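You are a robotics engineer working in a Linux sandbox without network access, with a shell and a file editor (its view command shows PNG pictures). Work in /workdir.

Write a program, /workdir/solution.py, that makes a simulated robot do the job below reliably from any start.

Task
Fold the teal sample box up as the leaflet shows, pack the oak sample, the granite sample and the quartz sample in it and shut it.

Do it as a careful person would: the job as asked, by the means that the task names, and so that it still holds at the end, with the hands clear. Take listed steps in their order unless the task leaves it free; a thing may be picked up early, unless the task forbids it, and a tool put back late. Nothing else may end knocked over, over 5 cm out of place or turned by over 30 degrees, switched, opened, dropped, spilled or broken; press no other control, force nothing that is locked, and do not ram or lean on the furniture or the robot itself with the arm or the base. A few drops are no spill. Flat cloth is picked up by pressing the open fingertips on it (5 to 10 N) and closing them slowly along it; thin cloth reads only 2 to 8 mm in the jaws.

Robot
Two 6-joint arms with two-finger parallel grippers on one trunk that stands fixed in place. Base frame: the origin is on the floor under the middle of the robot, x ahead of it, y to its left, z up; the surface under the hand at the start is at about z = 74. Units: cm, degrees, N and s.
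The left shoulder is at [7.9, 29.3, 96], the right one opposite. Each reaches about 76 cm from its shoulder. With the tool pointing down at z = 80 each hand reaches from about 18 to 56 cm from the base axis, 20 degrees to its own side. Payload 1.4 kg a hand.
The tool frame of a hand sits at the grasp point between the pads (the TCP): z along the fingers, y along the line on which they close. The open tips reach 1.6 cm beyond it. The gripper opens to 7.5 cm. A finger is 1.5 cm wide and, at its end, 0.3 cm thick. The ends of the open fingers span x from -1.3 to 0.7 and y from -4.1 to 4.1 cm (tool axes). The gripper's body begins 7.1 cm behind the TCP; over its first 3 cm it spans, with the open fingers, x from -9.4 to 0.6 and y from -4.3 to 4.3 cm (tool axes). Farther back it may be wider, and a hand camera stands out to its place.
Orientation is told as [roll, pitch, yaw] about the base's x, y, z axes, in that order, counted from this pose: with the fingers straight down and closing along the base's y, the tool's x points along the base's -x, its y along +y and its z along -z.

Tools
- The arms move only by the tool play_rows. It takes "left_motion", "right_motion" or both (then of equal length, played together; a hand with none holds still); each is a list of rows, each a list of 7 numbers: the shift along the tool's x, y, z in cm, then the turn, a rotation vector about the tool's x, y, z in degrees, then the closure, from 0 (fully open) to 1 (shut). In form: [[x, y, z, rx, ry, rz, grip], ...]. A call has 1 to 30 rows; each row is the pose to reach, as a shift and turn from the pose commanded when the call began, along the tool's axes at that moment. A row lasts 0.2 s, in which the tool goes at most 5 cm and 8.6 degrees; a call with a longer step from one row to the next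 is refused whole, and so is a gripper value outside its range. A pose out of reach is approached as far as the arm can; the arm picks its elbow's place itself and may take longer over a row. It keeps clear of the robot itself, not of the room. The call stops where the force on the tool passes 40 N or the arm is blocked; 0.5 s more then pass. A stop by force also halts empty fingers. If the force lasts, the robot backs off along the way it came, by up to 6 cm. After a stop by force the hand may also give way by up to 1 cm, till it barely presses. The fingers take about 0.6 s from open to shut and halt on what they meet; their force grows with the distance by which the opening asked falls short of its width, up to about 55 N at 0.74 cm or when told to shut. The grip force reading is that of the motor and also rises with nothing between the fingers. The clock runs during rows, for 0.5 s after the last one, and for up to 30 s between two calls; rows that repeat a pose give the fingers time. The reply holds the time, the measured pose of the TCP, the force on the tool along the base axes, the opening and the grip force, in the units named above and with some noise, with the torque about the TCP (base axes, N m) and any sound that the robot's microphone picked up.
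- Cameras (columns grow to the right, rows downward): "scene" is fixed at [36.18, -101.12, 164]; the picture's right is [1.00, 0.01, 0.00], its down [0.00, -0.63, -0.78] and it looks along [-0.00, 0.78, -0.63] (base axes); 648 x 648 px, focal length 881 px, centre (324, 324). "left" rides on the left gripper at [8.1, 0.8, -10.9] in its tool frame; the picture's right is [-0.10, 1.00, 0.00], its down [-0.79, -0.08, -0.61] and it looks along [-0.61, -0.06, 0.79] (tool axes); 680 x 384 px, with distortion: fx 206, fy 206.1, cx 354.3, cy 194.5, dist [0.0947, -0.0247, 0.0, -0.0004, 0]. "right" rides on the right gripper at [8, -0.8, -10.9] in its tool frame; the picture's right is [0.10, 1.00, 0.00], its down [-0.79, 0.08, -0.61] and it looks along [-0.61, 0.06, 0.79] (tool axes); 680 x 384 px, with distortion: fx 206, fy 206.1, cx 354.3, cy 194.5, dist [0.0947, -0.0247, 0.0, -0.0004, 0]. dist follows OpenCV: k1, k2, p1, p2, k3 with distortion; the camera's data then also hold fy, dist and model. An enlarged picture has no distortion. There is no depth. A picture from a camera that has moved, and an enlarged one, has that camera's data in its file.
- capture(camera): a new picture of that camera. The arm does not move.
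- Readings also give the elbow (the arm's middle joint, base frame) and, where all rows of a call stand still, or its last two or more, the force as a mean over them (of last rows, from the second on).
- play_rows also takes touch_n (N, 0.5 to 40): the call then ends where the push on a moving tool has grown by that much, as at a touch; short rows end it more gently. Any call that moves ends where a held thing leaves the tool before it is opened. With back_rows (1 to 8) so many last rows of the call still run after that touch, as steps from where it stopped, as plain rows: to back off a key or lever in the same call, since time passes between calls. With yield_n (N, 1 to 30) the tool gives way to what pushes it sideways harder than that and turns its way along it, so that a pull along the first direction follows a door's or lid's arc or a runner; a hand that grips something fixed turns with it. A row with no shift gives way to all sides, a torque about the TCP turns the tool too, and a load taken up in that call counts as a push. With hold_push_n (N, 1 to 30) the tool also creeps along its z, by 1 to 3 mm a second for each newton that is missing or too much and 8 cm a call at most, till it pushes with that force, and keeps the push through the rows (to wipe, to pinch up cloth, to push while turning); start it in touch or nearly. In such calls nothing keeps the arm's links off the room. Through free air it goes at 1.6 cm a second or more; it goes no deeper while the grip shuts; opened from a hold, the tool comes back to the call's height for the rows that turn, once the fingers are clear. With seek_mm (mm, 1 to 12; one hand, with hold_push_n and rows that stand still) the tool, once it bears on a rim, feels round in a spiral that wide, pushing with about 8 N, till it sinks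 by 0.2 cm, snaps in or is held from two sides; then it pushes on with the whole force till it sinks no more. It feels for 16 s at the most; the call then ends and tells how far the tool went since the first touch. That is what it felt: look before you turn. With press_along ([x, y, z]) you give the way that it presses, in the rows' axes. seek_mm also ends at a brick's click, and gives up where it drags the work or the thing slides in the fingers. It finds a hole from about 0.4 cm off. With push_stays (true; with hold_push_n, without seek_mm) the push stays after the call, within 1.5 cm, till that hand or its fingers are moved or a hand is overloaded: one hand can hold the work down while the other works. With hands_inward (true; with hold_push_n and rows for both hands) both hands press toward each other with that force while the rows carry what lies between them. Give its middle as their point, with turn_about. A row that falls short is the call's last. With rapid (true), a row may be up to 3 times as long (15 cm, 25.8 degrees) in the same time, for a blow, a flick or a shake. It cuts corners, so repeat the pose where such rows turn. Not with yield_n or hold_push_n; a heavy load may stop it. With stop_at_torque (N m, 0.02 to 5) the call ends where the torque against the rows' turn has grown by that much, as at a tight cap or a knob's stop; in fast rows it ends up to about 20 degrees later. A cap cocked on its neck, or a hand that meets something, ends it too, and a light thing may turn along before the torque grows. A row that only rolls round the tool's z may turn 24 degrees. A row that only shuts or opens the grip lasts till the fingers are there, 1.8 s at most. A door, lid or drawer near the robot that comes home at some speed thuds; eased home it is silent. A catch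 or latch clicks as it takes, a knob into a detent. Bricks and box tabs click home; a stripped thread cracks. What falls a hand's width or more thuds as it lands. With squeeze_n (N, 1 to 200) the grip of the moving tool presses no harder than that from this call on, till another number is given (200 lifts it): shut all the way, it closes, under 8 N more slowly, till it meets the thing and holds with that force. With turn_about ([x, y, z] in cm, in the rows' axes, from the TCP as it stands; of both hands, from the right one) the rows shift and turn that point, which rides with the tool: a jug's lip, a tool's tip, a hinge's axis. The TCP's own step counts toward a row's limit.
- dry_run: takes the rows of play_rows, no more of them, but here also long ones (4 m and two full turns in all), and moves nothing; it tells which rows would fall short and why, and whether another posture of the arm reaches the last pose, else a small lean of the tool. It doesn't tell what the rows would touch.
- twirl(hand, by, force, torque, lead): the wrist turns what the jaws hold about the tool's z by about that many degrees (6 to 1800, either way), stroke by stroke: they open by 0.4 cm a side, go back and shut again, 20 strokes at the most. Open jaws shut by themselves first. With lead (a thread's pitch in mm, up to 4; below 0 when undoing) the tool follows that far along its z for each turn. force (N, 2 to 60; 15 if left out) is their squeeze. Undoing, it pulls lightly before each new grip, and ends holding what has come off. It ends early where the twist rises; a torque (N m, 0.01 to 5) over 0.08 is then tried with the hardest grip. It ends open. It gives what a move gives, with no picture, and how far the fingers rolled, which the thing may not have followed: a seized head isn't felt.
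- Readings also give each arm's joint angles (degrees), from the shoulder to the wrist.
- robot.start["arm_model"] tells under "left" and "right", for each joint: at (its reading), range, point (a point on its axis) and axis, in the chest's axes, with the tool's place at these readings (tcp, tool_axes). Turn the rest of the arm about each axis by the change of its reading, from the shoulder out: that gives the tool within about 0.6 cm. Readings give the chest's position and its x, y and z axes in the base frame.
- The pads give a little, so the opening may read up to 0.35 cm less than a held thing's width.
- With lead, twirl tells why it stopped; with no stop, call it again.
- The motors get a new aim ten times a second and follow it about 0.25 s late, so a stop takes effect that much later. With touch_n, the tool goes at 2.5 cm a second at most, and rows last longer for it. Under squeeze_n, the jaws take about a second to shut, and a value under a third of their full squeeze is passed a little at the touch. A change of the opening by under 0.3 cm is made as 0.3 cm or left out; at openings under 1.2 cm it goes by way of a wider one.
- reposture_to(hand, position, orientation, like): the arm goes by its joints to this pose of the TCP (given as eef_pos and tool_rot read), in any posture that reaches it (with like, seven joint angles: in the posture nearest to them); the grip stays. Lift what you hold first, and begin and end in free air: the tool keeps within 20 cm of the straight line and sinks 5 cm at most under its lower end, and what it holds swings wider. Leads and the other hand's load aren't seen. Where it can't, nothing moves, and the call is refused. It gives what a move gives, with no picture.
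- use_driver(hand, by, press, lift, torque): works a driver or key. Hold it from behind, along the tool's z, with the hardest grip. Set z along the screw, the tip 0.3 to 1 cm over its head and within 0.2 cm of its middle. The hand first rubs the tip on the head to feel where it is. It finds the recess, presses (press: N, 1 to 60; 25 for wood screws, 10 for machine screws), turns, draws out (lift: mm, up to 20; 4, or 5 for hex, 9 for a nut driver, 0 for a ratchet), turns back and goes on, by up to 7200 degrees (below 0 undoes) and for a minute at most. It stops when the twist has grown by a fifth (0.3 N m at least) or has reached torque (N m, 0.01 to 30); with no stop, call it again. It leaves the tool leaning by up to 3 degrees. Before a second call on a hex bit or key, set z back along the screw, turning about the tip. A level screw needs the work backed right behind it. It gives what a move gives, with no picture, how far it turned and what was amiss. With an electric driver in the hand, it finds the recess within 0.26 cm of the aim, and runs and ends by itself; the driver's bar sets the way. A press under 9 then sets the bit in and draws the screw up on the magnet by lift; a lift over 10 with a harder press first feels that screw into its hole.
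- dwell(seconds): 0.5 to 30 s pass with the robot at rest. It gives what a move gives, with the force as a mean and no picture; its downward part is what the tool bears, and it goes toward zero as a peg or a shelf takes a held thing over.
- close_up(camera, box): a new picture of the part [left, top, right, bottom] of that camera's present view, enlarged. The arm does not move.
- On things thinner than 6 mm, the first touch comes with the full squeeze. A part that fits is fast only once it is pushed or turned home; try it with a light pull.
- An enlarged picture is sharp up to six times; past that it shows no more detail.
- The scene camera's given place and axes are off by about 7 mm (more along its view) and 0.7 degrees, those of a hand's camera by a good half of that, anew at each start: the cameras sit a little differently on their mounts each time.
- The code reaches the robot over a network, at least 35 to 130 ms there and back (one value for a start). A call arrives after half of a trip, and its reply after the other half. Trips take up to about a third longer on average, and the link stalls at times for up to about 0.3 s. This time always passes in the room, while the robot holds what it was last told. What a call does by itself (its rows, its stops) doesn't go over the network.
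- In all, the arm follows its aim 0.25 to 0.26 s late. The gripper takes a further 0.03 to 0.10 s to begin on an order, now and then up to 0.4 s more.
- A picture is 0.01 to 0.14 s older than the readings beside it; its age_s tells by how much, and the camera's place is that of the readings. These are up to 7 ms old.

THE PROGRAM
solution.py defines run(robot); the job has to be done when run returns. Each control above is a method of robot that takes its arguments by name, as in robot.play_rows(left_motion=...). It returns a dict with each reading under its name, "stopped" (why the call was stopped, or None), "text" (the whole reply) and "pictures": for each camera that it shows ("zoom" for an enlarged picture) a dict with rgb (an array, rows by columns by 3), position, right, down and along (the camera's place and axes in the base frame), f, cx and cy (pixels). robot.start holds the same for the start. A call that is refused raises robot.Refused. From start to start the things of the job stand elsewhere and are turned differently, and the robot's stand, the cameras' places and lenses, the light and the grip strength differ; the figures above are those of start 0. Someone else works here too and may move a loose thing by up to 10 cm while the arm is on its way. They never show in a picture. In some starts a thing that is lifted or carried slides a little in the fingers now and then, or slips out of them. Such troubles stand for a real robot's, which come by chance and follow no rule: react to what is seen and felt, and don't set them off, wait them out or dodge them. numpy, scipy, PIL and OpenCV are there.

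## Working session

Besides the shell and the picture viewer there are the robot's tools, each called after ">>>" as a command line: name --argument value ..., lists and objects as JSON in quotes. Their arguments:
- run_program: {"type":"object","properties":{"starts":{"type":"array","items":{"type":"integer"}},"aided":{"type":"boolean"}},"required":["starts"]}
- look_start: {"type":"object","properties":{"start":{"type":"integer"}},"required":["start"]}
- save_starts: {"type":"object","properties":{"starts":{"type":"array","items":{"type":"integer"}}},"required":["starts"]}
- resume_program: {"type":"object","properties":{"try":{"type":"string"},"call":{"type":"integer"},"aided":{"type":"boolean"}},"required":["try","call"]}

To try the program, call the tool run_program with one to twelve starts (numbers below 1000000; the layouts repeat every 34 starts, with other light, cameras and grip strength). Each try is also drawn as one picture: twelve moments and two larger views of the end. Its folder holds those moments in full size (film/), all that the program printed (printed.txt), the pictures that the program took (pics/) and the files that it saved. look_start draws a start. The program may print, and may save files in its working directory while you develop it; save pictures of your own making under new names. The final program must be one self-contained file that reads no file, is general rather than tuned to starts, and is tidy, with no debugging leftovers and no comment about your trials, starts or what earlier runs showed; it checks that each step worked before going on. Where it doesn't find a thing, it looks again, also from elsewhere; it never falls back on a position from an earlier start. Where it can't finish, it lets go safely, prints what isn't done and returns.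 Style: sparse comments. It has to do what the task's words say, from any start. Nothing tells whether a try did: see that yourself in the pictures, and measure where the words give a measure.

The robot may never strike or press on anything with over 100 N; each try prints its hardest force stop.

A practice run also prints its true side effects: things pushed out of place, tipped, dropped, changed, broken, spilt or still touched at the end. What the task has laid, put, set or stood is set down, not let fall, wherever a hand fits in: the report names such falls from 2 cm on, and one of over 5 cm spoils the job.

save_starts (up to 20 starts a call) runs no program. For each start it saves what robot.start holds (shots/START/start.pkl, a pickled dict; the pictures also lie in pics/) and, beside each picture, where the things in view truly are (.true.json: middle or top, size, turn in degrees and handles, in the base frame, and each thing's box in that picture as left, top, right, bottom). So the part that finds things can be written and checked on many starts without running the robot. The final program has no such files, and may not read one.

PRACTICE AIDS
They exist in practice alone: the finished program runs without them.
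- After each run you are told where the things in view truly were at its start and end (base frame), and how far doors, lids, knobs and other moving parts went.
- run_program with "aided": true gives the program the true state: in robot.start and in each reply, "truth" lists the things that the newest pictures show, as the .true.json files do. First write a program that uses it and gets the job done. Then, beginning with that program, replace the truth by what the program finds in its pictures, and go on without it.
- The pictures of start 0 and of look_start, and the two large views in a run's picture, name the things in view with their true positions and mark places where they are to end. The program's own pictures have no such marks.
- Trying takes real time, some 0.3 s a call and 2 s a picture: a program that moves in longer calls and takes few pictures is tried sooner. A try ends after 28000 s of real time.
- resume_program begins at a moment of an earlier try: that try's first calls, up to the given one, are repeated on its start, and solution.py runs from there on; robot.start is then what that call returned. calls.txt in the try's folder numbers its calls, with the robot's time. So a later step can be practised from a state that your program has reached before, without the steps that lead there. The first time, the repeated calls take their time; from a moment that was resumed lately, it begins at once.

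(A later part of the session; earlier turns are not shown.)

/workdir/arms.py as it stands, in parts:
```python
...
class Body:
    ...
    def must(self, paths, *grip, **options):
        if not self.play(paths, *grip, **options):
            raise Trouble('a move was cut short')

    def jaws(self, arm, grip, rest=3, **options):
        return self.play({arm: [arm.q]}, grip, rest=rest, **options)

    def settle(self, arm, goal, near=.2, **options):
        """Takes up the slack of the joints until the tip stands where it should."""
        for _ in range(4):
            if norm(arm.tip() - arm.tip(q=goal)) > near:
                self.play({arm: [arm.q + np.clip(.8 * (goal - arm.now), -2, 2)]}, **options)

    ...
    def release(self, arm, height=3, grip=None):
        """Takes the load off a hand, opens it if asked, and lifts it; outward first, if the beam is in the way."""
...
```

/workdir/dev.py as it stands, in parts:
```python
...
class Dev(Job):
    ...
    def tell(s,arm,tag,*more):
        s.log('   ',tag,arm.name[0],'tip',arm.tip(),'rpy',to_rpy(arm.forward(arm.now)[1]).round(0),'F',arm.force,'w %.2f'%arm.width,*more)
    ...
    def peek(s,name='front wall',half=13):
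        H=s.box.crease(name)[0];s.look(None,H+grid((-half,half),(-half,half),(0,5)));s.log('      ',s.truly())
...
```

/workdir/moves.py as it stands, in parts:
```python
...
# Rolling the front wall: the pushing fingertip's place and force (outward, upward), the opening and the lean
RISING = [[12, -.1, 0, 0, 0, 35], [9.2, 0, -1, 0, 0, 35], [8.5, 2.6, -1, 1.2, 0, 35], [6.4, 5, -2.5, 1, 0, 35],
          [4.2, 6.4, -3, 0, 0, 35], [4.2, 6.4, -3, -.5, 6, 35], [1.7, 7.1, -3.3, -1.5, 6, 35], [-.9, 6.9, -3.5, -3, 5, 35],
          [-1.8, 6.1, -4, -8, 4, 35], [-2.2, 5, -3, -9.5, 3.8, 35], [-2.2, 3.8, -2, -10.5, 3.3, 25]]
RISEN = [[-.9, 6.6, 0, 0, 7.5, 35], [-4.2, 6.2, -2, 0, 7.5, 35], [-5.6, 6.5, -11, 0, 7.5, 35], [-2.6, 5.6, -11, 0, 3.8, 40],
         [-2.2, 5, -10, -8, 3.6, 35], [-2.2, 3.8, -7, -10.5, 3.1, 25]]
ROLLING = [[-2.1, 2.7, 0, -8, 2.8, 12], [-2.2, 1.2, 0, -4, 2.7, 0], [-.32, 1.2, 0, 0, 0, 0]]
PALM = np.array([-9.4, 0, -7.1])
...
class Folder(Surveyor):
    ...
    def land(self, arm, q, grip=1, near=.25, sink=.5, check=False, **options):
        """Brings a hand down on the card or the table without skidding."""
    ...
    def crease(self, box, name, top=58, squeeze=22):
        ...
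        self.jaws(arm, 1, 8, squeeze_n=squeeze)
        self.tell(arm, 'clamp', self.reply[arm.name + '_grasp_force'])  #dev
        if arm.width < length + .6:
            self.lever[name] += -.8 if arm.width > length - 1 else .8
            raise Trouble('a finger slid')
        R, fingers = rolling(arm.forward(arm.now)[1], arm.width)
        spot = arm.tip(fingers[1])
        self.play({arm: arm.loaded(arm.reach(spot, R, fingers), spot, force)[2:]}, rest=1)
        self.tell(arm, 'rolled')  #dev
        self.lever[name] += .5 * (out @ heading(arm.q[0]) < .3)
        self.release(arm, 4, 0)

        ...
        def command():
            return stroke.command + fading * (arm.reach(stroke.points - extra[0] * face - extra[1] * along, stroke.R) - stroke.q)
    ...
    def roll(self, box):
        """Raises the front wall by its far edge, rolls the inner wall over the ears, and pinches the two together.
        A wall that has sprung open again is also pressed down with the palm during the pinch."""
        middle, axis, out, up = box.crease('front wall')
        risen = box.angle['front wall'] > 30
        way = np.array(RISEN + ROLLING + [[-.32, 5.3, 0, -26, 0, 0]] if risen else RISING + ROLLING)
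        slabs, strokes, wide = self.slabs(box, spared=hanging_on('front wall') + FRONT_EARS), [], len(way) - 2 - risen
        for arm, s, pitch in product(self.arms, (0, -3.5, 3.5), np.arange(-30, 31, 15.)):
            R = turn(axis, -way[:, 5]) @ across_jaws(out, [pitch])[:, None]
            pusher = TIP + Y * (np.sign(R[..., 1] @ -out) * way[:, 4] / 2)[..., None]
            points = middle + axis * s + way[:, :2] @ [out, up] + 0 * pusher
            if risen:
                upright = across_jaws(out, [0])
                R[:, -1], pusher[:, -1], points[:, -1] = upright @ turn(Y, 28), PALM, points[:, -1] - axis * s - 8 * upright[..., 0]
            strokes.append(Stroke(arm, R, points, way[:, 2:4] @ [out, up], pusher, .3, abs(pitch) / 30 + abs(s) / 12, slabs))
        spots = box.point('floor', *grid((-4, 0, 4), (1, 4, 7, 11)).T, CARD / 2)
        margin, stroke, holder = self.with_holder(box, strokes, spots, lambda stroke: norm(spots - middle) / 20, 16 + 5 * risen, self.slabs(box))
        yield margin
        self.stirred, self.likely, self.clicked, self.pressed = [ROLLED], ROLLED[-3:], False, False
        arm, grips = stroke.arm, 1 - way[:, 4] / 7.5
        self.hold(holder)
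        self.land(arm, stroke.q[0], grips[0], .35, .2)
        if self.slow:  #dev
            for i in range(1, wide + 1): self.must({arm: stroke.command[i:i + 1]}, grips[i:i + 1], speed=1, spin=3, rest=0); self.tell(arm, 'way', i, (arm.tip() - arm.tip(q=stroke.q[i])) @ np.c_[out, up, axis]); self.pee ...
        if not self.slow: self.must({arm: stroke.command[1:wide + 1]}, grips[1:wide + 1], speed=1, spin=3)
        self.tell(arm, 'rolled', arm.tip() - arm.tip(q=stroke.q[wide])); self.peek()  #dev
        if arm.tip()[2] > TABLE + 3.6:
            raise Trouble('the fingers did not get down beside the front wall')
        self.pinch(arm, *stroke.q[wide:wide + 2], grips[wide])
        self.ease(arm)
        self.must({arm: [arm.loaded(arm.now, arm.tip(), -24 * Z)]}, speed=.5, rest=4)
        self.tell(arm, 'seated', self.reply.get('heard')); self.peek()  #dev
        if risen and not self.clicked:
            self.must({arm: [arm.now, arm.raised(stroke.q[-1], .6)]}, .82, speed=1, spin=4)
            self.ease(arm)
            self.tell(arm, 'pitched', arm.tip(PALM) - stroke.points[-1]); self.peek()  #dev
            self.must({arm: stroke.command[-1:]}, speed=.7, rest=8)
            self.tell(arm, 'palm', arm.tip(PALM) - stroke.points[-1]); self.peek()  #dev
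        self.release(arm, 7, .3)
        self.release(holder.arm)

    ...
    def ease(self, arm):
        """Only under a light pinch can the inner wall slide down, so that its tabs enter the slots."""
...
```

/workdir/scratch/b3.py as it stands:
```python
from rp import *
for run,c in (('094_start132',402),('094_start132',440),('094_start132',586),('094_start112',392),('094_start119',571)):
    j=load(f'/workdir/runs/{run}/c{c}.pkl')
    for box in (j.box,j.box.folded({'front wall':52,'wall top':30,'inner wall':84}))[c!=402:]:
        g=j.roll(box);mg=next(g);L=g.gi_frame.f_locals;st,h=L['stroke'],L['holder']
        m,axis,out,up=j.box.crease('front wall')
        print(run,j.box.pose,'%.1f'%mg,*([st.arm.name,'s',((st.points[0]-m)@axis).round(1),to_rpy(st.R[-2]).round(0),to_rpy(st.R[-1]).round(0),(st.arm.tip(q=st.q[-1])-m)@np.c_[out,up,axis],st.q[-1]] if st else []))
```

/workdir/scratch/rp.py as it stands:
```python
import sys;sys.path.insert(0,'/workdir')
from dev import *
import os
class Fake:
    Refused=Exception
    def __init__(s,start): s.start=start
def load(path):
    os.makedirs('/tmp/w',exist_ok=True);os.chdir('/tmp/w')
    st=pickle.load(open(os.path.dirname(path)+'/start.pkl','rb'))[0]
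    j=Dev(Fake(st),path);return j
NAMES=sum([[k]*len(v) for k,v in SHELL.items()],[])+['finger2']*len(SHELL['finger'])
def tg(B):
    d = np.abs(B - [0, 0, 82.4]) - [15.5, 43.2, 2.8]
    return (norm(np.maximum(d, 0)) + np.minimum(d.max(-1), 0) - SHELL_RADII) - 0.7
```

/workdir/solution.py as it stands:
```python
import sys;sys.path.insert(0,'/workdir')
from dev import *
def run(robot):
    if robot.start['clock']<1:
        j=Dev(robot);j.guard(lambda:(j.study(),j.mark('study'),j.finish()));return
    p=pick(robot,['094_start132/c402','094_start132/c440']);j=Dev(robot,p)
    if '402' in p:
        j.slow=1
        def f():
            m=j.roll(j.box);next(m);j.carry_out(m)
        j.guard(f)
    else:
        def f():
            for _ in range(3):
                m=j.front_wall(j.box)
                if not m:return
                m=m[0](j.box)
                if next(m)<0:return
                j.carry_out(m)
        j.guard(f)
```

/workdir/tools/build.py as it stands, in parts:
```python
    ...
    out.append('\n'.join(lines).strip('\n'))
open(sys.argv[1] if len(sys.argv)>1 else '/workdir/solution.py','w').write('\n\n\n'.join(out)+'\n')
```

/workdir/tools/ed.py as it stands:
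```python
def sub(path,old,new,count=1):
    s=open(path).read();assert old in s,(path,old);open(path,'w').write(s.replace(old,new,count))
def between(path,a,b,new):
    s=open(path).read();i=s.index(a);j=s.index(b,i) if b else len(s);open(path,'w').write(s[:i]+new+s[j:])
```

View /workdir/scratch/o.png

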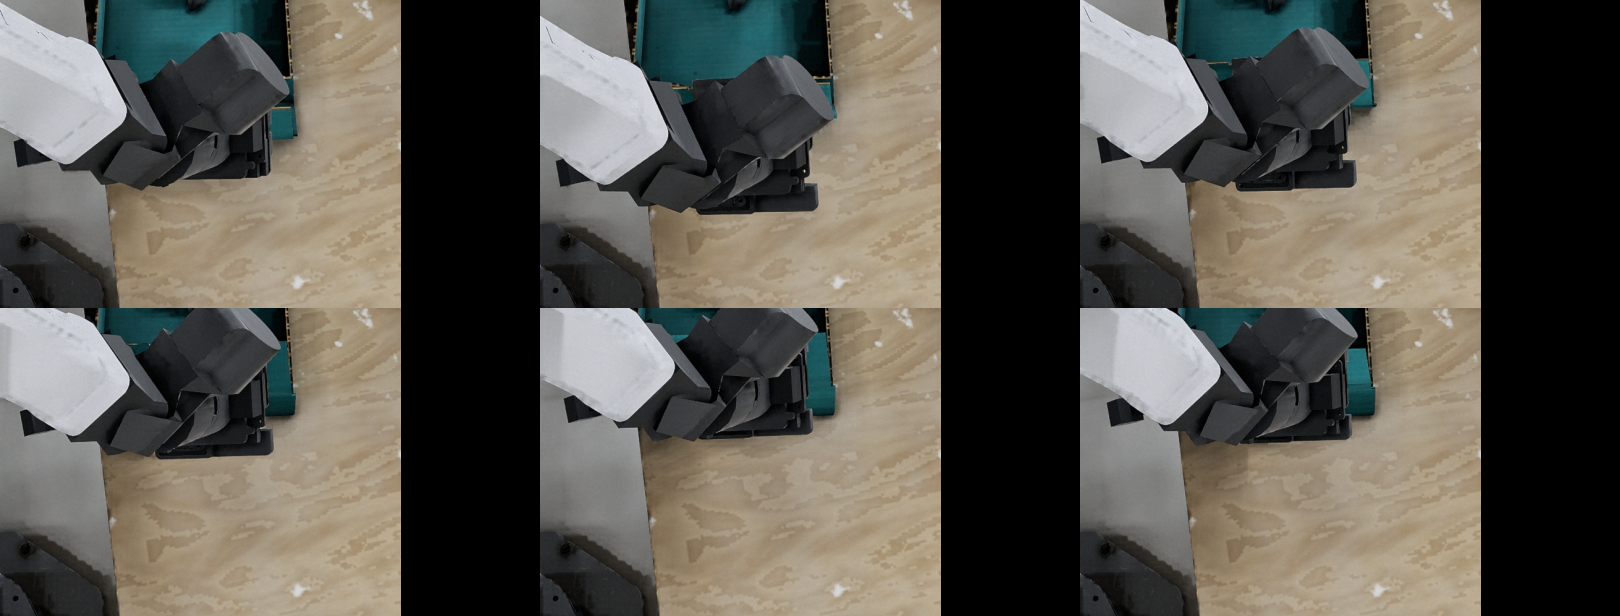

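```bash
cd /workdir
python - <<'EOF'
import sys;sys.path.insert(0,'tools')
from ed import sub,between
between('moves.py',"RISING = [[12,","RISEN = ","""RAISING = [[12, -.1, 0, 0, 0, 35], [9.2, 0, -1, 0, 0, 35], [8.5, 2.6, -1, 1.2, 0, 35], [6.6, 5.2, -2.5, 1, 0, 35], [4.2, 7, -3, 0, 0, 35],
           [1.2, 7.9, -3, -.5, 0, 35], [-1.7, 7.7, -3, -1.5, 0, 35], [2, 7.9, 0, 0, 0, 35], [6.8, 6.2, 0, 0, 0, 35]]
BENDING = [[6, 3.6, 0, 0, 0, 35], [4.7, 4.7, -1.5, 1, 0, 35], [3.2, 5.7, -2.5, .5, 3, 35], [1.2, 6.4, -3, 0, 4, 35], [-.7, 6.4, -4.5, -1.5, 4, 35],
           [-1.7, 5.9, -6, -5.5, 4, 35], [-2.2, 5, -4, -9, 3.8, 35], [-2.2, 3.8, -2, -10.5, 3.3, 25]]
""")
sub('moves.py',"""        risen = box.angle['front wall'] > 30
        way = np.array(RISEN + ROLLING + [[-.32, 5.3, 0, -26, 0, 0]] if risen else RISING + ROLLING)
""","""        risen, flat = box.angle['wall top'] + box.angle['inner wall'] > 65, box.angle['front wall'] < 30
        way = np.array(RISEN + ROLLING + [[-.32, 5.3, 0, -34, 0, 0]] if risen else RAISING * int(flat) + BENDING + ROLLING)
""")
between('moves.py',"        self.land(arm, stroke.q[0], grips[0], .35, .2)\n        if self.slow","        self.tell(arm, 'rolled'","""        self.land(arm, stroke.q[0], grips[0], .35, .2)
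        first = len(RAISING) * int(flat and not risen)
        if first:
            self.must({arm: stroke.command[1:first + 1]}, speed=1.5)
            self.tell(arm, 'raised', (arm.tip() - arm.tip(q=stroke.q[first])) @ np.c_[out, up, axis]); self.peek()  #dev
        self.settle(arm, stroke.q[first], .25)
        commands = stroke.command + np.linspace(1, 0, len(way))[:, None] * 0
        if self.slow:  #dev
            for i in range(first + 1, wide + 1): self.must({arm: stroke.command[i:i + 1]}, grips[i:i + 1], speed=1, spin=3, rest=0); self.tell(arm, 'way', i, (arm.tip() - arm.tip(q=stroke.q[i])) @ np.c_[out, up, axis]); self.peek()  #dev
        if not self.slow: self.must({arm: stroke.command[first + 1:wide + 1]}, grips[first + 1:wide + 1], speed=1, spin=3)
""")
sub('moves.py',"        commands = stroke.command + np.linspace(1, 0, len(way))[:, None] * 0\n","")
between('moves.py',"            self.ease(arm)\n            self.tell(arm, 'pitched'","        self.release(arm, 7, .3)","""            self.jaws(arm, 1, 8, squeeze_n=4)
            self.tell(arm, 'pitched', arm.tip(PALM) - stroke.points[-1], self.reply[arm.name + '_grasp_force']); self.peek()  #dev
            self.must({arm: stroke.command[-1:]}, speed=.7, rest=8)
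            self.tell(arm, 'palm', arm.tip(PALM) - stroke.points[-1]); self.peek()  #dev
            for grip, squeeze in ((.8, 200), (1, 200), (1, 15), (1, 8), (.84, 8), (1, 8), (.7, 200), (1, 200), (.84, 8), (1, 8)):
                if self.clicked: break
                self.jaws(arm, grip, 7, squeeze_n=squeeze)
                self.tell(arm, 'jaws', grip, squeeze, arm.tip(PALM) - stroke.points[-1], self.reply[arm.name + '_grasp_force']); self.peek()  #dev
""")
sub('solution.py',"range(3)","range(1)")
EOF
cd scratch; python b3.py
```

```text
094_start132 [40.6  2.5 -8.6] 0.9 right s 0.0 [  0. -15.  -9.] [  0. -15.  -9.] [-0.3  1.2 -0. ] [35.4 43.  82.4 43.7 10.3 42.9]
094_start132 [40.6  2.5 -8.6] 0.4 right s 0.0 [ 0.  0. -9.] [ 0. 28. -9.] [-0.3  2.   4.4] [ 28.3  72.9  34.1  96.  -16.4  33.6]
094_start132 [40.5  2.5 -8.6] 0.5 right s 0.0 [ 0.  0. -9.] [ 0. 28. -9.] [-0.3  2.   4.4] [ 28.4  72.7  34.6  95.7 -16.4  33.7]
094_start132 [38.8  2.2 17.1] -1.0
094_start112 [ 41.7   0.5 193.4] 2.1 left s -0.0 [-0.  0. 13.] [ 0. 28. 13.] [-0.3  2.  -4.4] [-25.6  64.6  50.   87.9  17.2 -35.5]
094_start119 [ 36.5   9.5 164.5] 2.1 left s -0.0 [ -0.  -0. -15.] [  0.  28. -15.] [-0.3  2.  -4.4] [-20.9  61.7  57.1  89.1   2.6  -4.8]
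```

```bash
cd /workdir; ls; cat solution.py; wc -l core.py box.py sight.py room.py arms.py survey.py moves.py packing.py job.py dev.py
```

```text
__pycache__
ak.py
arms.py
box.py
core.py
dev.py
exp.py
job.py
kin.py
lib.py
log.pkl
mock.py
moves.py
old
packing.py
pics
probes.pkl
rig.py
room.py
runs
scratch
shots
sight.py
solution.py
start0
survey.py
tools
import sys;sys.path.insert(0,'/workdir')
from dev import *
def run(robot):
    if robot.start['clock']<1:
        j=Dev(robot);j.guard(lambda:(j.study(),j.mark('study'),j.finish()));return
    p=pick(robot,['094_start132/c402','094_start132/c440']);j=Dev(robot,p)
    if '402' in p:
        j.slow=1
        def f():
            m=j.roll(j.box);next(m);j.carry_out(m)
        j.guard(f)
    else:
        def f():
            for _ in range(1):
                m=j.front_wall(j.box)
                if not m:return
                m=m[0](j.box)
                if next(m)<0:return
                j.carry_out(m)
        j.guard(f)
   287 core.py
   127 box.py
   178 sight.py
   109 room.py
   227 arms.py
   177 survey.py
   365 moves.py
   199 packing.py
   216 job.py
    52 dev.py
  1937 total
```

```bash
cd /workdir; cat moves.py
```

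```text
from survey import *

# ---- Folding. Each move is a generator: it plans for a given box, yields its margin, and acts when resumed.

SPOTS = {'side': (-6, -3, 0, 3, 6), 'wall': (-2, 0, 2), 'wing': (-2, 0, 2), 'flap': (-5, 0, 5)}
SPRING = {'side': .37, 'ear': .18, 'wing': .38, 'flap': .3}
HOLDING, SWEEPING, STIRRING = leaning([0, 15, 30, 42], 30), leaning([0, 8, 16, 24]), leaning([0, 12, 22], 15)
STRADDLING = (leaning([0], 15)[:, None] @ turn(Y, np.arange(-30, 31, 10))).reshape(-1, 3, 3)
SIDES, FRONT_EARS, BACK_EARS, WINGS = ([f'left {part}', f'right {part}'] for part in ('side', 'front ear', 'back ear', 'wing'))
ROLLED = [dict(zip(('front wall', 'wall top', 'inner wall'), angles)) for angles in
          [*grid((0, 15, 30, 42, 52, 60), (0, 35), range(20, 130, 15)), (52, 50, 58), (90, 79, 101), (90, 90, 90)]]
# Rolling the front wall: the pushing fingertip's place and force (outward, upward), the opening and the lean
RAISING = [[12, -.1, 0, 0, 0, 35], [9.2, 0, -1, 0, 0, 35], [8.5, 2.6, -1, 1.2, 0, 35], [6.6, 5.2, -2.5, 1, 0, 35], [4.2, 7, -3, 0, 0, 35],
           [1.2, 7.9, -3, -.5, 0, 35], [-1.7, 7.7, -3, -1.5, 0, 35], [2, 7.9, 0, 0, 0, 35], [6.8, 6.2, 0, 0, 0, 35]]
BENDING = [[6, 3.6, 0, 0, 0, 35], [4.7, 4.7, -1.5, 1, 0, 35], [3.2, 5.7, -2.5, .5, 3, 35], [1.2, 6.4, -3, 0, 4, 35], [-.7, 6.4, -4.5, -1.5, 4, 35],
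           [-1.7, 5.9, -6, -5.5, 4, 35], [-2.2, 5, -4, -9, 3.8, 35], [-2.2, 3.8, -2, -10.5, 3.3, 25]]
RISEN = [[-.9, 6.6, 0, 0, 7.5, 35], [-4.2, 6.2, -2, 0, 7.5, 35], [-5.6, 6.5, -11, 0, 7.5, 35], [-2.6, 5.6, -11, 0, 3.8, 40],
         [-2.2, 5, -10, -8, 3.6, 35], [-2.2, 3.8, -7, -10.5, 3.1, 25]]
ROLLING = [[-2.1, 2.7, 0, -8, 2.8, 12], [-2.2, 1.2, 0, -4, 2.7, 0], [-.32, 1.2, 0, 0, 0, 0]]
PALM = np.array([-9.4, 0, -7.1])


def kind(name):
    return name.split()[-1]


def hanging_on(name):
    return [other for other in HINGES if name in lineage(other)]


def across_jaws(out, pitches):
    """Upright tool rotations whose jaws close along `out`, either way round."""
    return np.concatenate([turn(out, pitches) @ turn(Z, bearing(out) + yaw) @ DOWN for yaw in (-90, 90)])


def crease_moment(name, angle, start):
    """N cm: the card is springy at first and then gives."""
    return SPRING[kind(name)] * np.maximum(np.minimum(angle - start, 16 + .365 * (angle - 16)), 0)


def arc(out, up, angle):
    """The directions along a panel and off its outer face."""
    return np.outer(cosd(angle), out) + np.outer(sind(angle), up), np.outer(sind(angle), out) - np.outer(cosd(angle), up)


def any_angle(name, low=-47, high=126):
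    return [{name: angle} for angle in range(low, high, 4)]


class Folder(Surveyor):
    def with_holder(self, box, strokes, spots, costs, force, slabs, rotations=HOLDING, grip=1):
        """The best stroke and a place where the other hand can hold the card down meanwhile, with their margin."""
        found = -np.inf, -1, None, None
        for stroke in sorted((s for s in strokes if s.margin > -.5), key=lambda s: -s.score):
            arm, middle = stroke.arm, stroke.points[len(stroke.points) // 2]
            for cost, spot in sorted(zip(costs(stroke), spots), key=lambda c: c[0]):
                if stroke.score + 2 - cost < found[0] + .3 or spot[0] < self.edge + 2 or (spot - middle)[1] * arm.side > 5:
                    continue
                holder = Stroke(arm.other, rotations, [spot], -Z * force, TIP, grip, (tilt_of(rotations) / 30) ** 2 + cost, slabs, stroke.swept)
                if stroke.score + holder.score > found[0] and route(arm, arm.parked, stroke.q[0], self.slabs(box), 1, holder.swept[1], 5)[0] > .2:
                    found = stroke.score + holder.score, min(stroke.margin, holder.margin), stroke, holder
        return found[1:]

    def land(self, arm, q, grip=1, near=.25, sink=.5, check=False, **options):
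        """Brings a hand down on the card or the table without skidding."""
        above = arm.raised(q, 1.5)
        self.go(arm, above, grip, **{'squeeze_n': 200, **options})
        if check:
            self.confirm(arm)
        self.settle(arm, above, 2 * near)
        close = arm.raised(q, .5)
        self.must({arm: [arm.q + close - above]}, speed=1)
        self.settle(arm, close, near)
        self.must({arm: [arm.q + arm.raised(q, -sink) - close]}, speed=1)

    def hold(self, holder):
        self.land(holder.arm, holder.q[0], holder.grip, .5, check=True)
        self.press(holder)

    def press(self, holder):
        arm = self.holder = holder.arm
        if not any(self.play({arm: holder.q + share * (holder.command - holder.q)}, speed=1.5) for share in (1, .8, .65)):
            raise Trouble('the box cannot be held')
        self.tell(arm, 'hold', holder.points[0])  #dev

    def crease(self, box, name, top=58, squeeze=22):
        """Starts a fold: one finger holds the card down behind the crease while the other lifts the cut edge."""
        middle, axis, out, _ = box.crease(name)
        length, fold, pitches, force = PANELS[name][3], np.linspace(0, top, 6), np.arange(-25, 26, 5.), -27 * Z - 7 * out

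        def rolling(R, width):
            """Tool rotations and the inner fingertip's place on the tool, as the jaws roll over it."""
            span = np.c_[width - length + length * cosd(fold), length * sind(fold)]
            span, R = np.r_[[7.5 * heading(-2.3)[:2]], span], R[..., None, :, :]
            tips = TIP - X * np.clip(8 * R[..., 2, :1], -.6, .6) + Y * (np.sign(R[..., 1] @ -out) * (norm(span) / 2 + .1))[..., None]
            return turn(axis, bearing(span)) @ R, tips

        def on_table(spot):
            return min(spot[0], spot[0] + 7.7 * out[0]) - self.edge - 1

        def cost(arm, spot):
            reach = (spot - arm.shoulder) * [1, 1, 0]
            stretched = max(reach @ out - 15, 0) * max(norm(reach) - 41, 0) / 200
            return np.tile(np.abs(pitches), 2) / 25 + norm(spot - middle) / 12 + 3 * max(1 - on_table(spot), 0) + stretched
        spots = [middle + axis * s - out * (6.95 - length) + Z * CARD / 2 for s in SPOTS[kind(name)]]
        spots = [spot for spot in spots if on_table(spot) > -.3]
        if not spots:
            yield -1
        (R, fingers), slabs = rolling(across_jaws(out, pitches), 6.8), self.slabs(box, spared=hanging_on(name))
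        steps, inward = [0, 0, *range(7)], np.r_[1.5, 1.5, [0] * 7][:, None]
        R, fingers = R[:, steps], fingers[:, steps] + inward * (out @ R[:, steps])
        stroke = best(Stroke(arm, R, spot + inward * out, [force * Z] + [force] * 8, fingers, .05, cost(arm, spot), slabs)
                      for arm in self.arms for spot in spots)
        arm, spot = stroke.arm, stroke.points[-1]
        yield min(stroke.margin, on_table(spot))
        self.stirred, finger = [any_angle(name, 0, 60)], fingers[stroke.choice, 2]
        self.land(arm, stroke.q[0], 0, .15, check=True, squeeze_n=squeeze)
        self.tell(arm, 'landed', arm.tip(finger) - spot)  #dev
        lever = self.lever.setdefault(name, 1.6 - .7 * out @ heading(arm.q[0]))
        self.must({arm: [arm.loaded(stroke.q[0], spot + out * lever, force * Z)]}, speed=1)
        self.bear(arm, arm.tip(finger) + out * lever, force)
        self.tell(arm, 'bear', arm.tip(finger) - spot, arm.tip(finger * [1, -1, 1]) - spot - out * 7.7, 'cop', (100*arm.torque+np.cross(Z*1.6,arm.force)) @ axis / max(arm.force[2], 1))  #dev
        self.jaws(arm, 1, 8, squeeze_n=squeeze)
        self.tell(arm, 'clamp', self.reply[arm.name + '_grasp_force'])  #dev
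        if arm.width < length + .6:
            self.lever[name] += -.8 if arm.width > length - 1 else .8
            raise Trouble('a finger slid')
        R, fingers = rolling(arm.forward(arm.now)[1], arm.width)
        spot = arm.tip(fingers[1])
        self.play({arm: arm.loaded(arm.reach(spot, R, fingers), spot, force)[2:]}, rest=1)
        self.tell(arm, 'rolled')  #dev
        self.lever[name] += .5 * (out @ heading(arm.q[0]) < .3)
        self.release(arm, 4, 0)

    def sweep(self, box, name, top, dwell=1):
        """Bends a started fold far over with one finger, so that it springs back to about upright."""
        middle, axis, out, up = box.crease(name)
        length, start = PANELS[name][3], box.angle[name]
        angle = np.array([start, *[a for a in range(30, 165, 15) if start + 5 < a < top - 5], top])
        (along, face), overlap = arc(out, up, angle), np.interp(angle, [45, 90, 120, 150], [.9, 1.4, 1.4, 1])
        radius = length - overlap
        tips = np.where((angle < 90)[:, None], along * length - np.outer(overlap, up) + out * .5, along * radius[:, None] + face * .45)
        tips[:, 2] = np.maximum(tips[:, 2] * (angle != start if start < 55 else 1), -.1)
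        slope = np.interp(angle, [60, 90, 170], [10, -5, -88])
        moment = crease_moment(name, angle, start) * np.interp(angle, [135, 150, 160], [1, 1.8, 4.4] if kind(name) == 'side' else [1, 1.2, 1.5])
        forces = (moment / np.where(angle < 90, length, radius) / sind(angle + slope))[:, None] * arc(-out, up, slope)[0]
        tips, forces, angle = np.r_[tips[:1] + out * 1.3, tips], np.r_[[0 * Z], forces], np.r_[start, angle]
        lean = -np.degrees(np.arcsin(SWEEPING[:, :, 2] @ out))
        usable = (SWEEPING[:, :, 0] @ out < .25) & (lean > -3)
        R, cost, slabs = SWEEPING[usable], np.abs(lean[usable] - 14) / 20, self.slabs(box.folded({name: angle}), hanging_on(name))
        strokes = [Stroke(arm, R, middle + axis * s + tips, forces, cost=cost + tilt_of(R) / 50 + abs(s) / 10, slabs=slabs)
                   for arm in self.arms for s in SPOTS[kind(name)]]
        parent = PANELS[name][0]
        spots = box.point(parent, *grid((-6, -2, 2, 6), (-4, 0, 4) if parent == 'floor' else (15, 18, 21, 24, 26.5)).T, CARD / 2)
        spots = spots[(spots - middle) @ out < -length - 3]
        margin, stroke, holder = self.with_holder(box, strokes, spots, lambda stroke: ((spots - stroke.points[0]) @ axis / 8) ** 2, 19,
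                                                  self.slabs(box) + box.folded({name: top}).slabs())
        yield margin
        self.stirred, self.likely = [any_angle(name, 0)] + [any_angle(ear) for ear in hanging_on(name)[1:]], [{name: .57 * top}]
        arm = stroke.arm
        self.hold(holder)
        self.land(arm, stroke.q[0], near=.35, sink=.2)
        self.tell(arm, 'down', stroke.points[0])  #dev
        self.push_over(stroke, name, angle)
        self.tell(arm, 'swept', stroke.points[-1], -forces[-1])  #dev
        self.take(self.robot.dwell(seconds=dwell))
        back = [arm.raised(q, .5) for q in stroke.q[angle >= 100][::-1]]
        self.play({arm: back + [arm.raised(back[-1], 4)]}, speed=2, rest=0)
        self.release(holder.arm)

    def push_over(self, stroke, name, angle):
        """Follows the panel in stages: a finger that ran ahead would slip off its edge, one that trailed would slide down to the crease."""
        middle, _, out, up = self.box.crease(name)
        arm, (along, face), extra, first = stroke.arm, arc(out, up, angle), np.zeros(2), 1
        fading = np.interp(angle, [135, 160], [1, .3])[:, None]

        def command():
            return stroke.command + fading * (arm.reach(stroke.points - extra[0] * face - extra[1] * along, stroke.R) - stroke.q)
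        for i in np.flatnonzero(angle >= 90):
            for _ in range(4):
                self.must({arm: command()[min(first, i):i + 1]}, speed=1.5, rest=0)
                behind, radius, first = (arm.tip() - middle) @ face[i] - .45, (arm.tip() - middle) @ along[i], i + 1
                error = np.array([behind, radius - (stroke.points[i] - middle) @ along[i]])
                self.tell(arm, 'gate', angle[i], error)  #dev
                if radius < 1:
                    raise Trouble('the finger slid down to the crease')
                if (error < [.3, .6]).all() or angle[i] > 135:
                    break
                extra += np.clip(error + [.3, 0], 0, 1.2)

    def tuck_ear(self, box, name, top, dwell=1):
        """One hand pushes the ear well past the corner. The other holds the box; a side that is still loose, upright, so that the ear clears the floor."""
        side = PANELS[name][0]
        upright = box.folded({side: 89})
        middle, axis, out, up = upright.crease(name)
        start, radius = box.angle[name], 4.
        angle = np.r_[start, np.linspace(start, top, 8)]
        along, face = arc(out, up, angle)
        tips = middle + along * radius + face * np.r_[1.35, [.15] * 8][:, None]
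        tips[:, 2] = TABLE + 2.2
        forces = -face * (crease_moment(name, angle, start) * np.interp(angle, [130, 160], [1, 1.7]) / radius)[:, None]
        R = np.concatenate([STIRRING[:, None] @ turn(Z, -np.sign(axis[2]) * share * (angle - start)) for share in (0, .25, .5)])
        proud = bulge(R, -face, 2.6)
        R, proud = R[proud.max(-1) < 2], proud[proud.max(-1) < 2]
        strokes = [Stroke(arm, R, tips + face * proud[..., None], forces, cost=tilt_of(R[:, 0]) / 40 + proud.mean(-1),
                          slabs=self.slabs(upright, spared=[name])) for arm in self.arms]
        foot, hinge, outward, _ = box.crease(side)
        if name in FRONT_EARS:
            spots, rotations = foot + np.outer([0, 3, 6], -out) + 2.4 * Z, turn(hinge, -1) @ across_jaws(outward, np.arange(-45, 46, 7.5))
            hold = spots, lambda stroke: [0, 0, 0], 14, self.slabs(box, spared=[side]), rotations, .5
        else:
            spots = box.point('floor', *grid((-4, 0, 4), (-1, 3, 7, 12, 17)).T, CARD / 2)
            hold = spots, lambda stroke: norm(spots - middle) / 12, 20, self.slabs(box) + box.folded({name: 90}).slabs(), STRADDLING, 0
        margin, stroke, holder = self.with_holder(box, strokes, *hold)
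        yield margin
        self.stirred, self.likely = [any_angle(name)], [{name: 92}, {name: 102}]
        arm, helper, held = stroke.arm, holder.arm, holder.q[0]
        if name in FRONT_EARS:
            self.take_hold(helper, helper.raised(held, 3.6), held, .5)
            self.press(holder)
        else:
            self.hold(holder)
        self.go(arm, stroke.q[0], 1, squeeze_n=200)
        self.settle(arm, stroke.q[0], .4)
        self.must({arm: stroke.command[1:]}, speed=1.5, rest=0)
        self.tell(arm, 'swept', stroke.points[-1], -forces[-1]); self.tell(helper, 'hold'); self.peek(name, 7)  #dev
        self.take(self.robot.dwell(seconds=dwell))
        back = stroke.q[angle > 65][::-1]
        self.play({arm: [*back, arm.raised(back[-1], 5)]}, speed=2, rest=0)
        if name in FRONT_EARS:
            tipped = turn(hinge, 4)
            self.play({helper: [helper.reach(foot + tipped @ (helper.tip() - foot), tipped @ holder.R[0])]})
        self.release(helper, 4, holder.grip)

    def take_hold(self, arm, above, q, grip, squeeze=25):
        """Comes down over a raised panel and takes it between the fingers."""
        self.go(arm, above, grip, squeeze_n=squeeze)
        self.settle(arm, above)
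        self.confirm(arm)
        self.must({arm: [arm.q + q - above]}, speed=1.5)
        self.settle(arm, q, .7)
        self.jaws(arm, 1, 6)
        self.tell(arm, 'grip', arm.tip(q=q))  #dev
        if arm.width < .1:
            raise Trouble('the fingers missed the card')

    def slide(self, box, name, goal=None, angle=None):
        """Takes a raised panel between the fingers, which sets it to their angle, and slides the box to a new pose."""
        lift, goal = (0, box.pose) if goal is None else (.7, goal)
        angle = angle or max(box.angle[name], 50)
        half = np.clip(PANELS[name][3] * sind(abs(angle - box.angle[name])) + .7, 1.9, 3.75)
        radius, grip = max(2.2, ((half + .3) * cosd(angle) + .2) / sind(angle)), 1 - half / 3.75
        pitches, poses = np.arange(-30, 31, 10.), np.linspace(box.pose, goal, 5)[[0, 0, 1, 2, 3, 4, 4]]
        middle, axis, out, up = box.moved([0, 0, 0]).crease(name)
        R = turn(Z, poses[:, 2]) @ (turn(axis, angle - 90) @ across_jaws(out, pitches))[:, None]
        tips = middle + np.outer(radius + np.r_[3.3, [0] * 5, 3.3], arc(out, up, angle)[0]) + np.outer([0, 0, 1, 1, 1, .3, 0], Z * lift)
        slabs = self.slabs(box, spared=PANELS)
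        near = [(placed(centre[None], poses)[:, 0], turn(Z, poses[:, 2]) @ axes, size, which)
                for centre, axes, size, which in box.moved([0, 0, 0]).slabs(spared=[name])]
        stroke = best(Stroke(arm, R, placed((tips + axis * s)[:, None], poses)[:, 0], grip=grip, slabs=slabs + near,
                             cost=np.tile(np.abs(pitches), 2) / 30 + abs(s) / 15) for arm in self.arms for s in SPOTS[kind(name)])
        yield stroke.margin
        self.stirred = [any_angle(name, 0)]
        arm, q = stroke.arm, stroke.q
        self.take_hold(arm, *q[:2], grip)
        self.box = box.moved(goal)
        self.must({arm: q[2:6]}, speed=2, spin=4)
        self.settle(arm, q[5], .4)
        self.jaws(arm, grip)
        self.play({arm: [q[6]]}, speed=2, rest=0)

    def roll(self, box):
        """Raises the front wall by its far edge, rolls the inner wall over the ears, and pinches the two together.
        A wall that has sprung open again is also pressed down with the palm during the pinch."""
        middle, axis, out, up = box.crease('front wall')
        risen, flat = box.angle['wall top'] + box.angle['inner wall'] > 65, box.angle['front wall'] < 30
        way = np.array(RISEN + ROLLING + [[-.32, 5.3, 0, -34, 0, 0]] if risen else RAISING * int(flat) + BENDING + ROLLING)
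        slabs, strokes, wide = self.slabs(box, spared=hanging_on('front wall') + FRONT_EARS), [], len(way) - 2 - risen
        for arm, s, pitch in product(self.arms, (0, -3.5, 3.5), np.arange(-30, 31, 15.)):
            R = turn(axis, -way[:, 5]) @ across_jaws(out, [pitch])[:, None]
            pusher = TIP + Y * (np.sign(R[..., 1] @ -out) * way[:, 4] / 2)[..., None]
            points = middle + axis * s + way[:, :2] @ [out, up] + 0 * pusher
            if risen:
                upright = across_jaws(out, [0])
                R[:, -1], pusher[:, -1], points[:, -1] = upright @ turn(Y, 28), PALM, points[:, -1] - axis * s - 8 * upright[..., 0]
            strokes.append(Stroke(arm, R, points, way[:, 2:4] @ [out, up], pusher, .3, abs(pitch) / 30 + abs(s) / 12, slabs))
        spots = box.point('floor', *grid((-4, 0, 4), (1, 4, 7, 11)).T, CARD / 2)
        margin, stroke, holder = self.with_holder(box, strokes, spots, lambda stroke: norm(spots - middle) / 20, 16 + 5 * risen, self.slabs(box))
        yield margin
        self.stirred, self.likely, self.clicked, self.pressed = [ROLLED], ROLLED[-3:], False, False
        arm, grips = stroke.arm, 1 - way[:, 4] / 7.5
        self.hold(holder)
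        self.land(arm, stroke.q[0], grips[0], .35, .2)
        first = len(RAISING) * int(flat and not risen)
        if first:
            self.must({arm: stroke.command[1:first + 1]}, speed=1.5)
            self.tell(arm, 'raised', (arm.tip() - arm.tip(q=stroke.q[first])) @ np.c_[out, up, axis]); self.peek()  #dev
        self.settle(arm, stroke.q[first], .25)
        if self.slow:  #dev
            for i in range(first + 1, wide + 1): self.must({arm: stroke.command[i:i + 1]}, grips[i:i + 1], speed=1, spin=3, rest=0); self.tell(arm, 'way', i, (arm.tip() - arm.tip(q=stroke.q[i])) @ np.c_[out, up, axis]); self.peek()  #dev
        if not self.slow: self.must({arm: stroke.command[first + 1:wide + 1]}, grips[first + 1:wide + 1], speed=1, spin=3)
        self.tell(arm, 'rolled', arm.tip() - arm.tip(q=stroke.q[wide])); self.peek()  #dev
        if arm.tip()[2] > TABLE + 3.6:
            raise Trouble('the fingers did not get down beside the front wall')
        self.pinch(arm, *stroke.q[wide:wide + 2], grips[wide])
        self.ease(arm)
        self.must({arm: [arm.loaded(arm.now, arm.tip(), -24 * Z)]}, speed=.5, rest=4)
        self.tell(arm, 'seated', self.reply.get('heard')); self.peek()  #dev
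        if risen and not self.clicked:
            self.must({arm: [arm.now, arm.raised(stroke.q[-1], .6)]}, .82, speed=1, spin=4)
            self.jaws(arm, 1, 8, squeeze_n=4)
            self.tell(arm, 'pitched', arm.tip(PALM) - stroke.points[-1], self.reply[arm.name + '_grasp_force']); self.peek()  #dev
            self.must({arm: stroke.command[-1:]}, speed=.7, rest=8)
            self.tell(arm, 'palm', arm.tip(PALM) - stroke.points[-1]); self.peek()  #dev
            for grip, squeeze in ((.8, 200), (1, 200), (1, 15), (1, 8), (.84, 8), (1, 8), (.7, 200), (1, 200), (.84, 8), (1, 8)):
                if self.clicked: break
                self.jaws(arm, grip, 7, squeeze_n=squeeze)
                self.tell(arm, 'jaws', grip, squeeze, arm.tip(PALM) - stroke.points[-1], self.reply[arm.name + '_grasp_force']); self.peek()  #dev
        self.release(arm, 7, .3)
        self.release(holder.arm)

    def pinch(self, arm, wide, shut, grip):
        """Lets the creases set, then shuts the jaws low on the wall, where they can force the tabs along the floor."""
        for lower in (0, .3, .5):
            self.settle(arm, arm.raised(wide, -lower), .4)
            self.take(self.robot.dwell(seconds=8))
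            self.tell(arm, 'low', arm.tip() - arm.tip(q=wide)); self.peek()  #dev
            self.must({arm: [arm.now + shut - wide]}, 1, speed=1, rest=7)
            self.tell(arm, 'pinch'); self.peek()  #dev
            if .7 < arm.width < 1.15:
                return
            self.play({arm: [arm.q + wide - shut]}, grip, speed=1)
        raise Trouble('the inner wall did not come down')

    def ease(self, arm):
        """Only under a light pinch can the inner wall slide down, so that its tabs enter the slots."""
        for attempt in range(5):
            if attempt > 1:
                self.jaws(arm, .8)
            self.jaws(arm, 1, 6, squeeze_n=8 if attempt else 15)
            self.tell(arm, 'eased', self.reply[arm.name + '_grasp_force'])  #dev
            if self.reply[arm.name + '_grasp_force'] < 12.5:
                return

    def latch(self, box):
        """Presses the doubled front wall home, with the fingertips' length across it."""
        middle, axis, out, _ = box.crease('front wall')
        roll, pitch, yaw = grid(range(-24, 25, 12), (-12, 0, 12), (-25, 0, 25, 155, 180, 205)).T
        R = turn(out, roll) @ turn(axis, pitch) @ turn(Z, bearing(out) + yaw) @ DOWN
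        slabs = self.slabs(box.folded(ROLLED[-1]), hanging_on('front wall') + SIDES, FRONT_EARS)
        cost = (roll / 30) ** 2 + (pitch / 15) ** 2
        stroke = best(Stroke(arm, R, [middle + axis * s - out * .5 + 5.3 * Z], -26 * Z, cost=cost + abs(s) / 10, slabs=slabs)
                      for arm in self.arms for s in (0, -4, 4))
        yield stroke.margin
        self.stirred, self.likely = [ROLLED], ROLLED[-3:]
        arm, q, spot = stroke.arm, stroke.q[0], stroke.points[0]
        self.land(arm, arm.raised(q, .3), near=.12, check=True)
        self.tell(arm, 'landed', spot)  #dev
        for force in (14, 22, 29):
            self.must({arm: [arm.loaded(q, spot, -Z * force)]}, speed=1)
            self.tell(arm, 'latch', spot, self.reply.get('heard')); self.peek()  #dev
            if arm.tip()[2] < spot[2] - 2:
                raise Trouble('the finger missed the top of the wall')
        self.pressed = True
        self.release(arm)
```

>>> resume_program --try "094_start132" --call 402 --aided true

```text
start 132: the program ran to its end; ended at 720 s after 69 calls; force stops 0; side effects: none; picture: runs/097_start132/film.png
truly, at the start (base frame, cm): teal sample box middle [50.4, 7.5, 74.1], turned 14.0 degrees; oak sample middle [38.5, 47.4, 75.0], turned -53.0 degrees; teal sample box inside top [50.4, 7.7, 74.3], turned 14.0 degrees; granite sample middle [36.9, -26.4, 75.0], turned -96.0 degrees; quartz sample middle [66.6, -29.9, 75.0], turned -113.0 degrees; teal sample box left back ear middle [36.1, 14.8, 74.1], turned to 0.0 degrees (shut 90.0, open 0.0); teal sample box left lid wing middle [34.6, 25.3, 74.1], turned to 0.0 degrees (shut 90.0, open 0.0); teal sample box left side middle [38.7, 4.6, 74.1], turned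 to 0.0 degrees (shut 90.0, open 0.0); teal sample box back wall middle [47.8, 17.8, 74.1], turned to -0.0 degrees (shut 90.0, open 0.0); teal sample box lid middle [45.4, 27.6, 74.1], turned to 0.0 degrees (shut 90.0, open 0.0); teal sample box left front ear middle [41.3, -5.8, 74.1], turned to -0.0 degrees (shut 90.0, open 0.0); teal sample box lid flap middle [43.0, 37.0, 74.1], turned to 0.0 degrees (shut 90.0, open 0.0); teal sample box right lid wing middle [56.1, 30.6, 74.1], turned to 0.0 degrees (shut 90.0, open 0.0); teal sample box right back ear middle [59.6, 20.7, 74.1], turned to 0.0 degrees (shut 90.0, open 0.0); teal sample box front wall middle [53.0, -2.8, 74.1], turned to -0.0 degrees (shut 90.0, open 0.0); teal sample box wall top middle [53.7, -5.5, 74.1], turned to -0.0 degrees (shut 90.0, open 0.0)
truly, at the end (base frame, cm): teal sample box middle [40.8, 2.3, 74.1], turned -9.0 degrees; oak sample middle [38.5, 47.4, 75.0], turned -53.0 degrees; teal sample box inside top [40.8, 2.5, 74.3], turned -9.0 degrees; granite sample middle [36.5, -47.9, 75.0], turned 91.0 degrees; quartz sample middle [66.6, -29.9, 75.0], turned -113.0 degrees; teal sample box left lid wing middle [33.0, 24.8, 74.2], turned to 0.0 degrees (shut 90.0, open 0.0); teal sample box left back ear middle [31.8, 14.2, 76.6], turned to -23.3 degrees (shut 90.0, open 0.0); teal sample box lid flap middle [45.4, 32.4, 74.2], turned to 0.0 degrees (shut 90.0, open 0.0); teal sample box lid middle [43.9, 22.8, 74.1], turned to -0.0 degrees (shut 90.0, open 0.0); teal sample box back wall middle [42.4, 12.8, 74.1], turned to -0.0 degrees (shut 90.0, open 0.0); teal sample box wall top middle [39.6, -5.4, 79.2], turned to 69.5 degrees (shut 90.0, open 0.0); teal sample box front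 wall middle [39.6, -5.7, 76.6], turned to 89.8 degrees (shut 90.0, open 0.0); teal sample box left front ear middle [33.1, -4.4, 76.5], turned to 89.6 degrees (shut 90.0, open 0.0); teal sample box inner wall middle [39.7, -5.1, 76.9], turned to 109.0 degrees (shut 90.0, open 0.0); teal sample box left side middle [31.3, 3.8, 76.6], turned to 91.5 degrees (shut 90.0, open 0.0); teal sample box right lid wing middle [54.9, 21.5, 74.2], turned to 0.1 degrees (shut 90.0, open 0.0)
truly, parts that move: teal sample box left back ear turns from 90 (shut) to 0 (open) degrees: 0 at the start, -23.3 to 0 on the way, -23.3 at the end; teal sample box left lid wing turns from 90 (shut) to 0 (open) degrees: 0 at the start, 0 to 0 on the way, 0 at the end; teal sample box left side turns from 90 (shut) to 0 (open) degrees: 0 at the start, 0 to 91.9 on the way, 91.5 at the end; teal sample box back wall turns from 90 (shut) to 0 (open) degrees: -0 at the start, -0 to 0.7 on the way, -0 at the end; teal sample box lid turns from 90 (shut) to 0 (open) degrees: 0 at the start, 0 to 0 on the way, -0 at the end; teal sample box left front ear turns from 90 (shut) to 0 (open) degrees: -0 at the start, -0 to 107.7 on the way, 89.6 at the end; teal sample box lid flap turns from 90 (shut) to 0 (open) degrees: 0 at the start, 0 to 0 on the way, 0 at the end; teal sample box right lid wing turns from 90 (shut) to 0 (open) degrees: 0 at the start, 0 to 0.1 on the way, 0.1 at the end
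094_start132/c402 624.6 624.6
ro-
```

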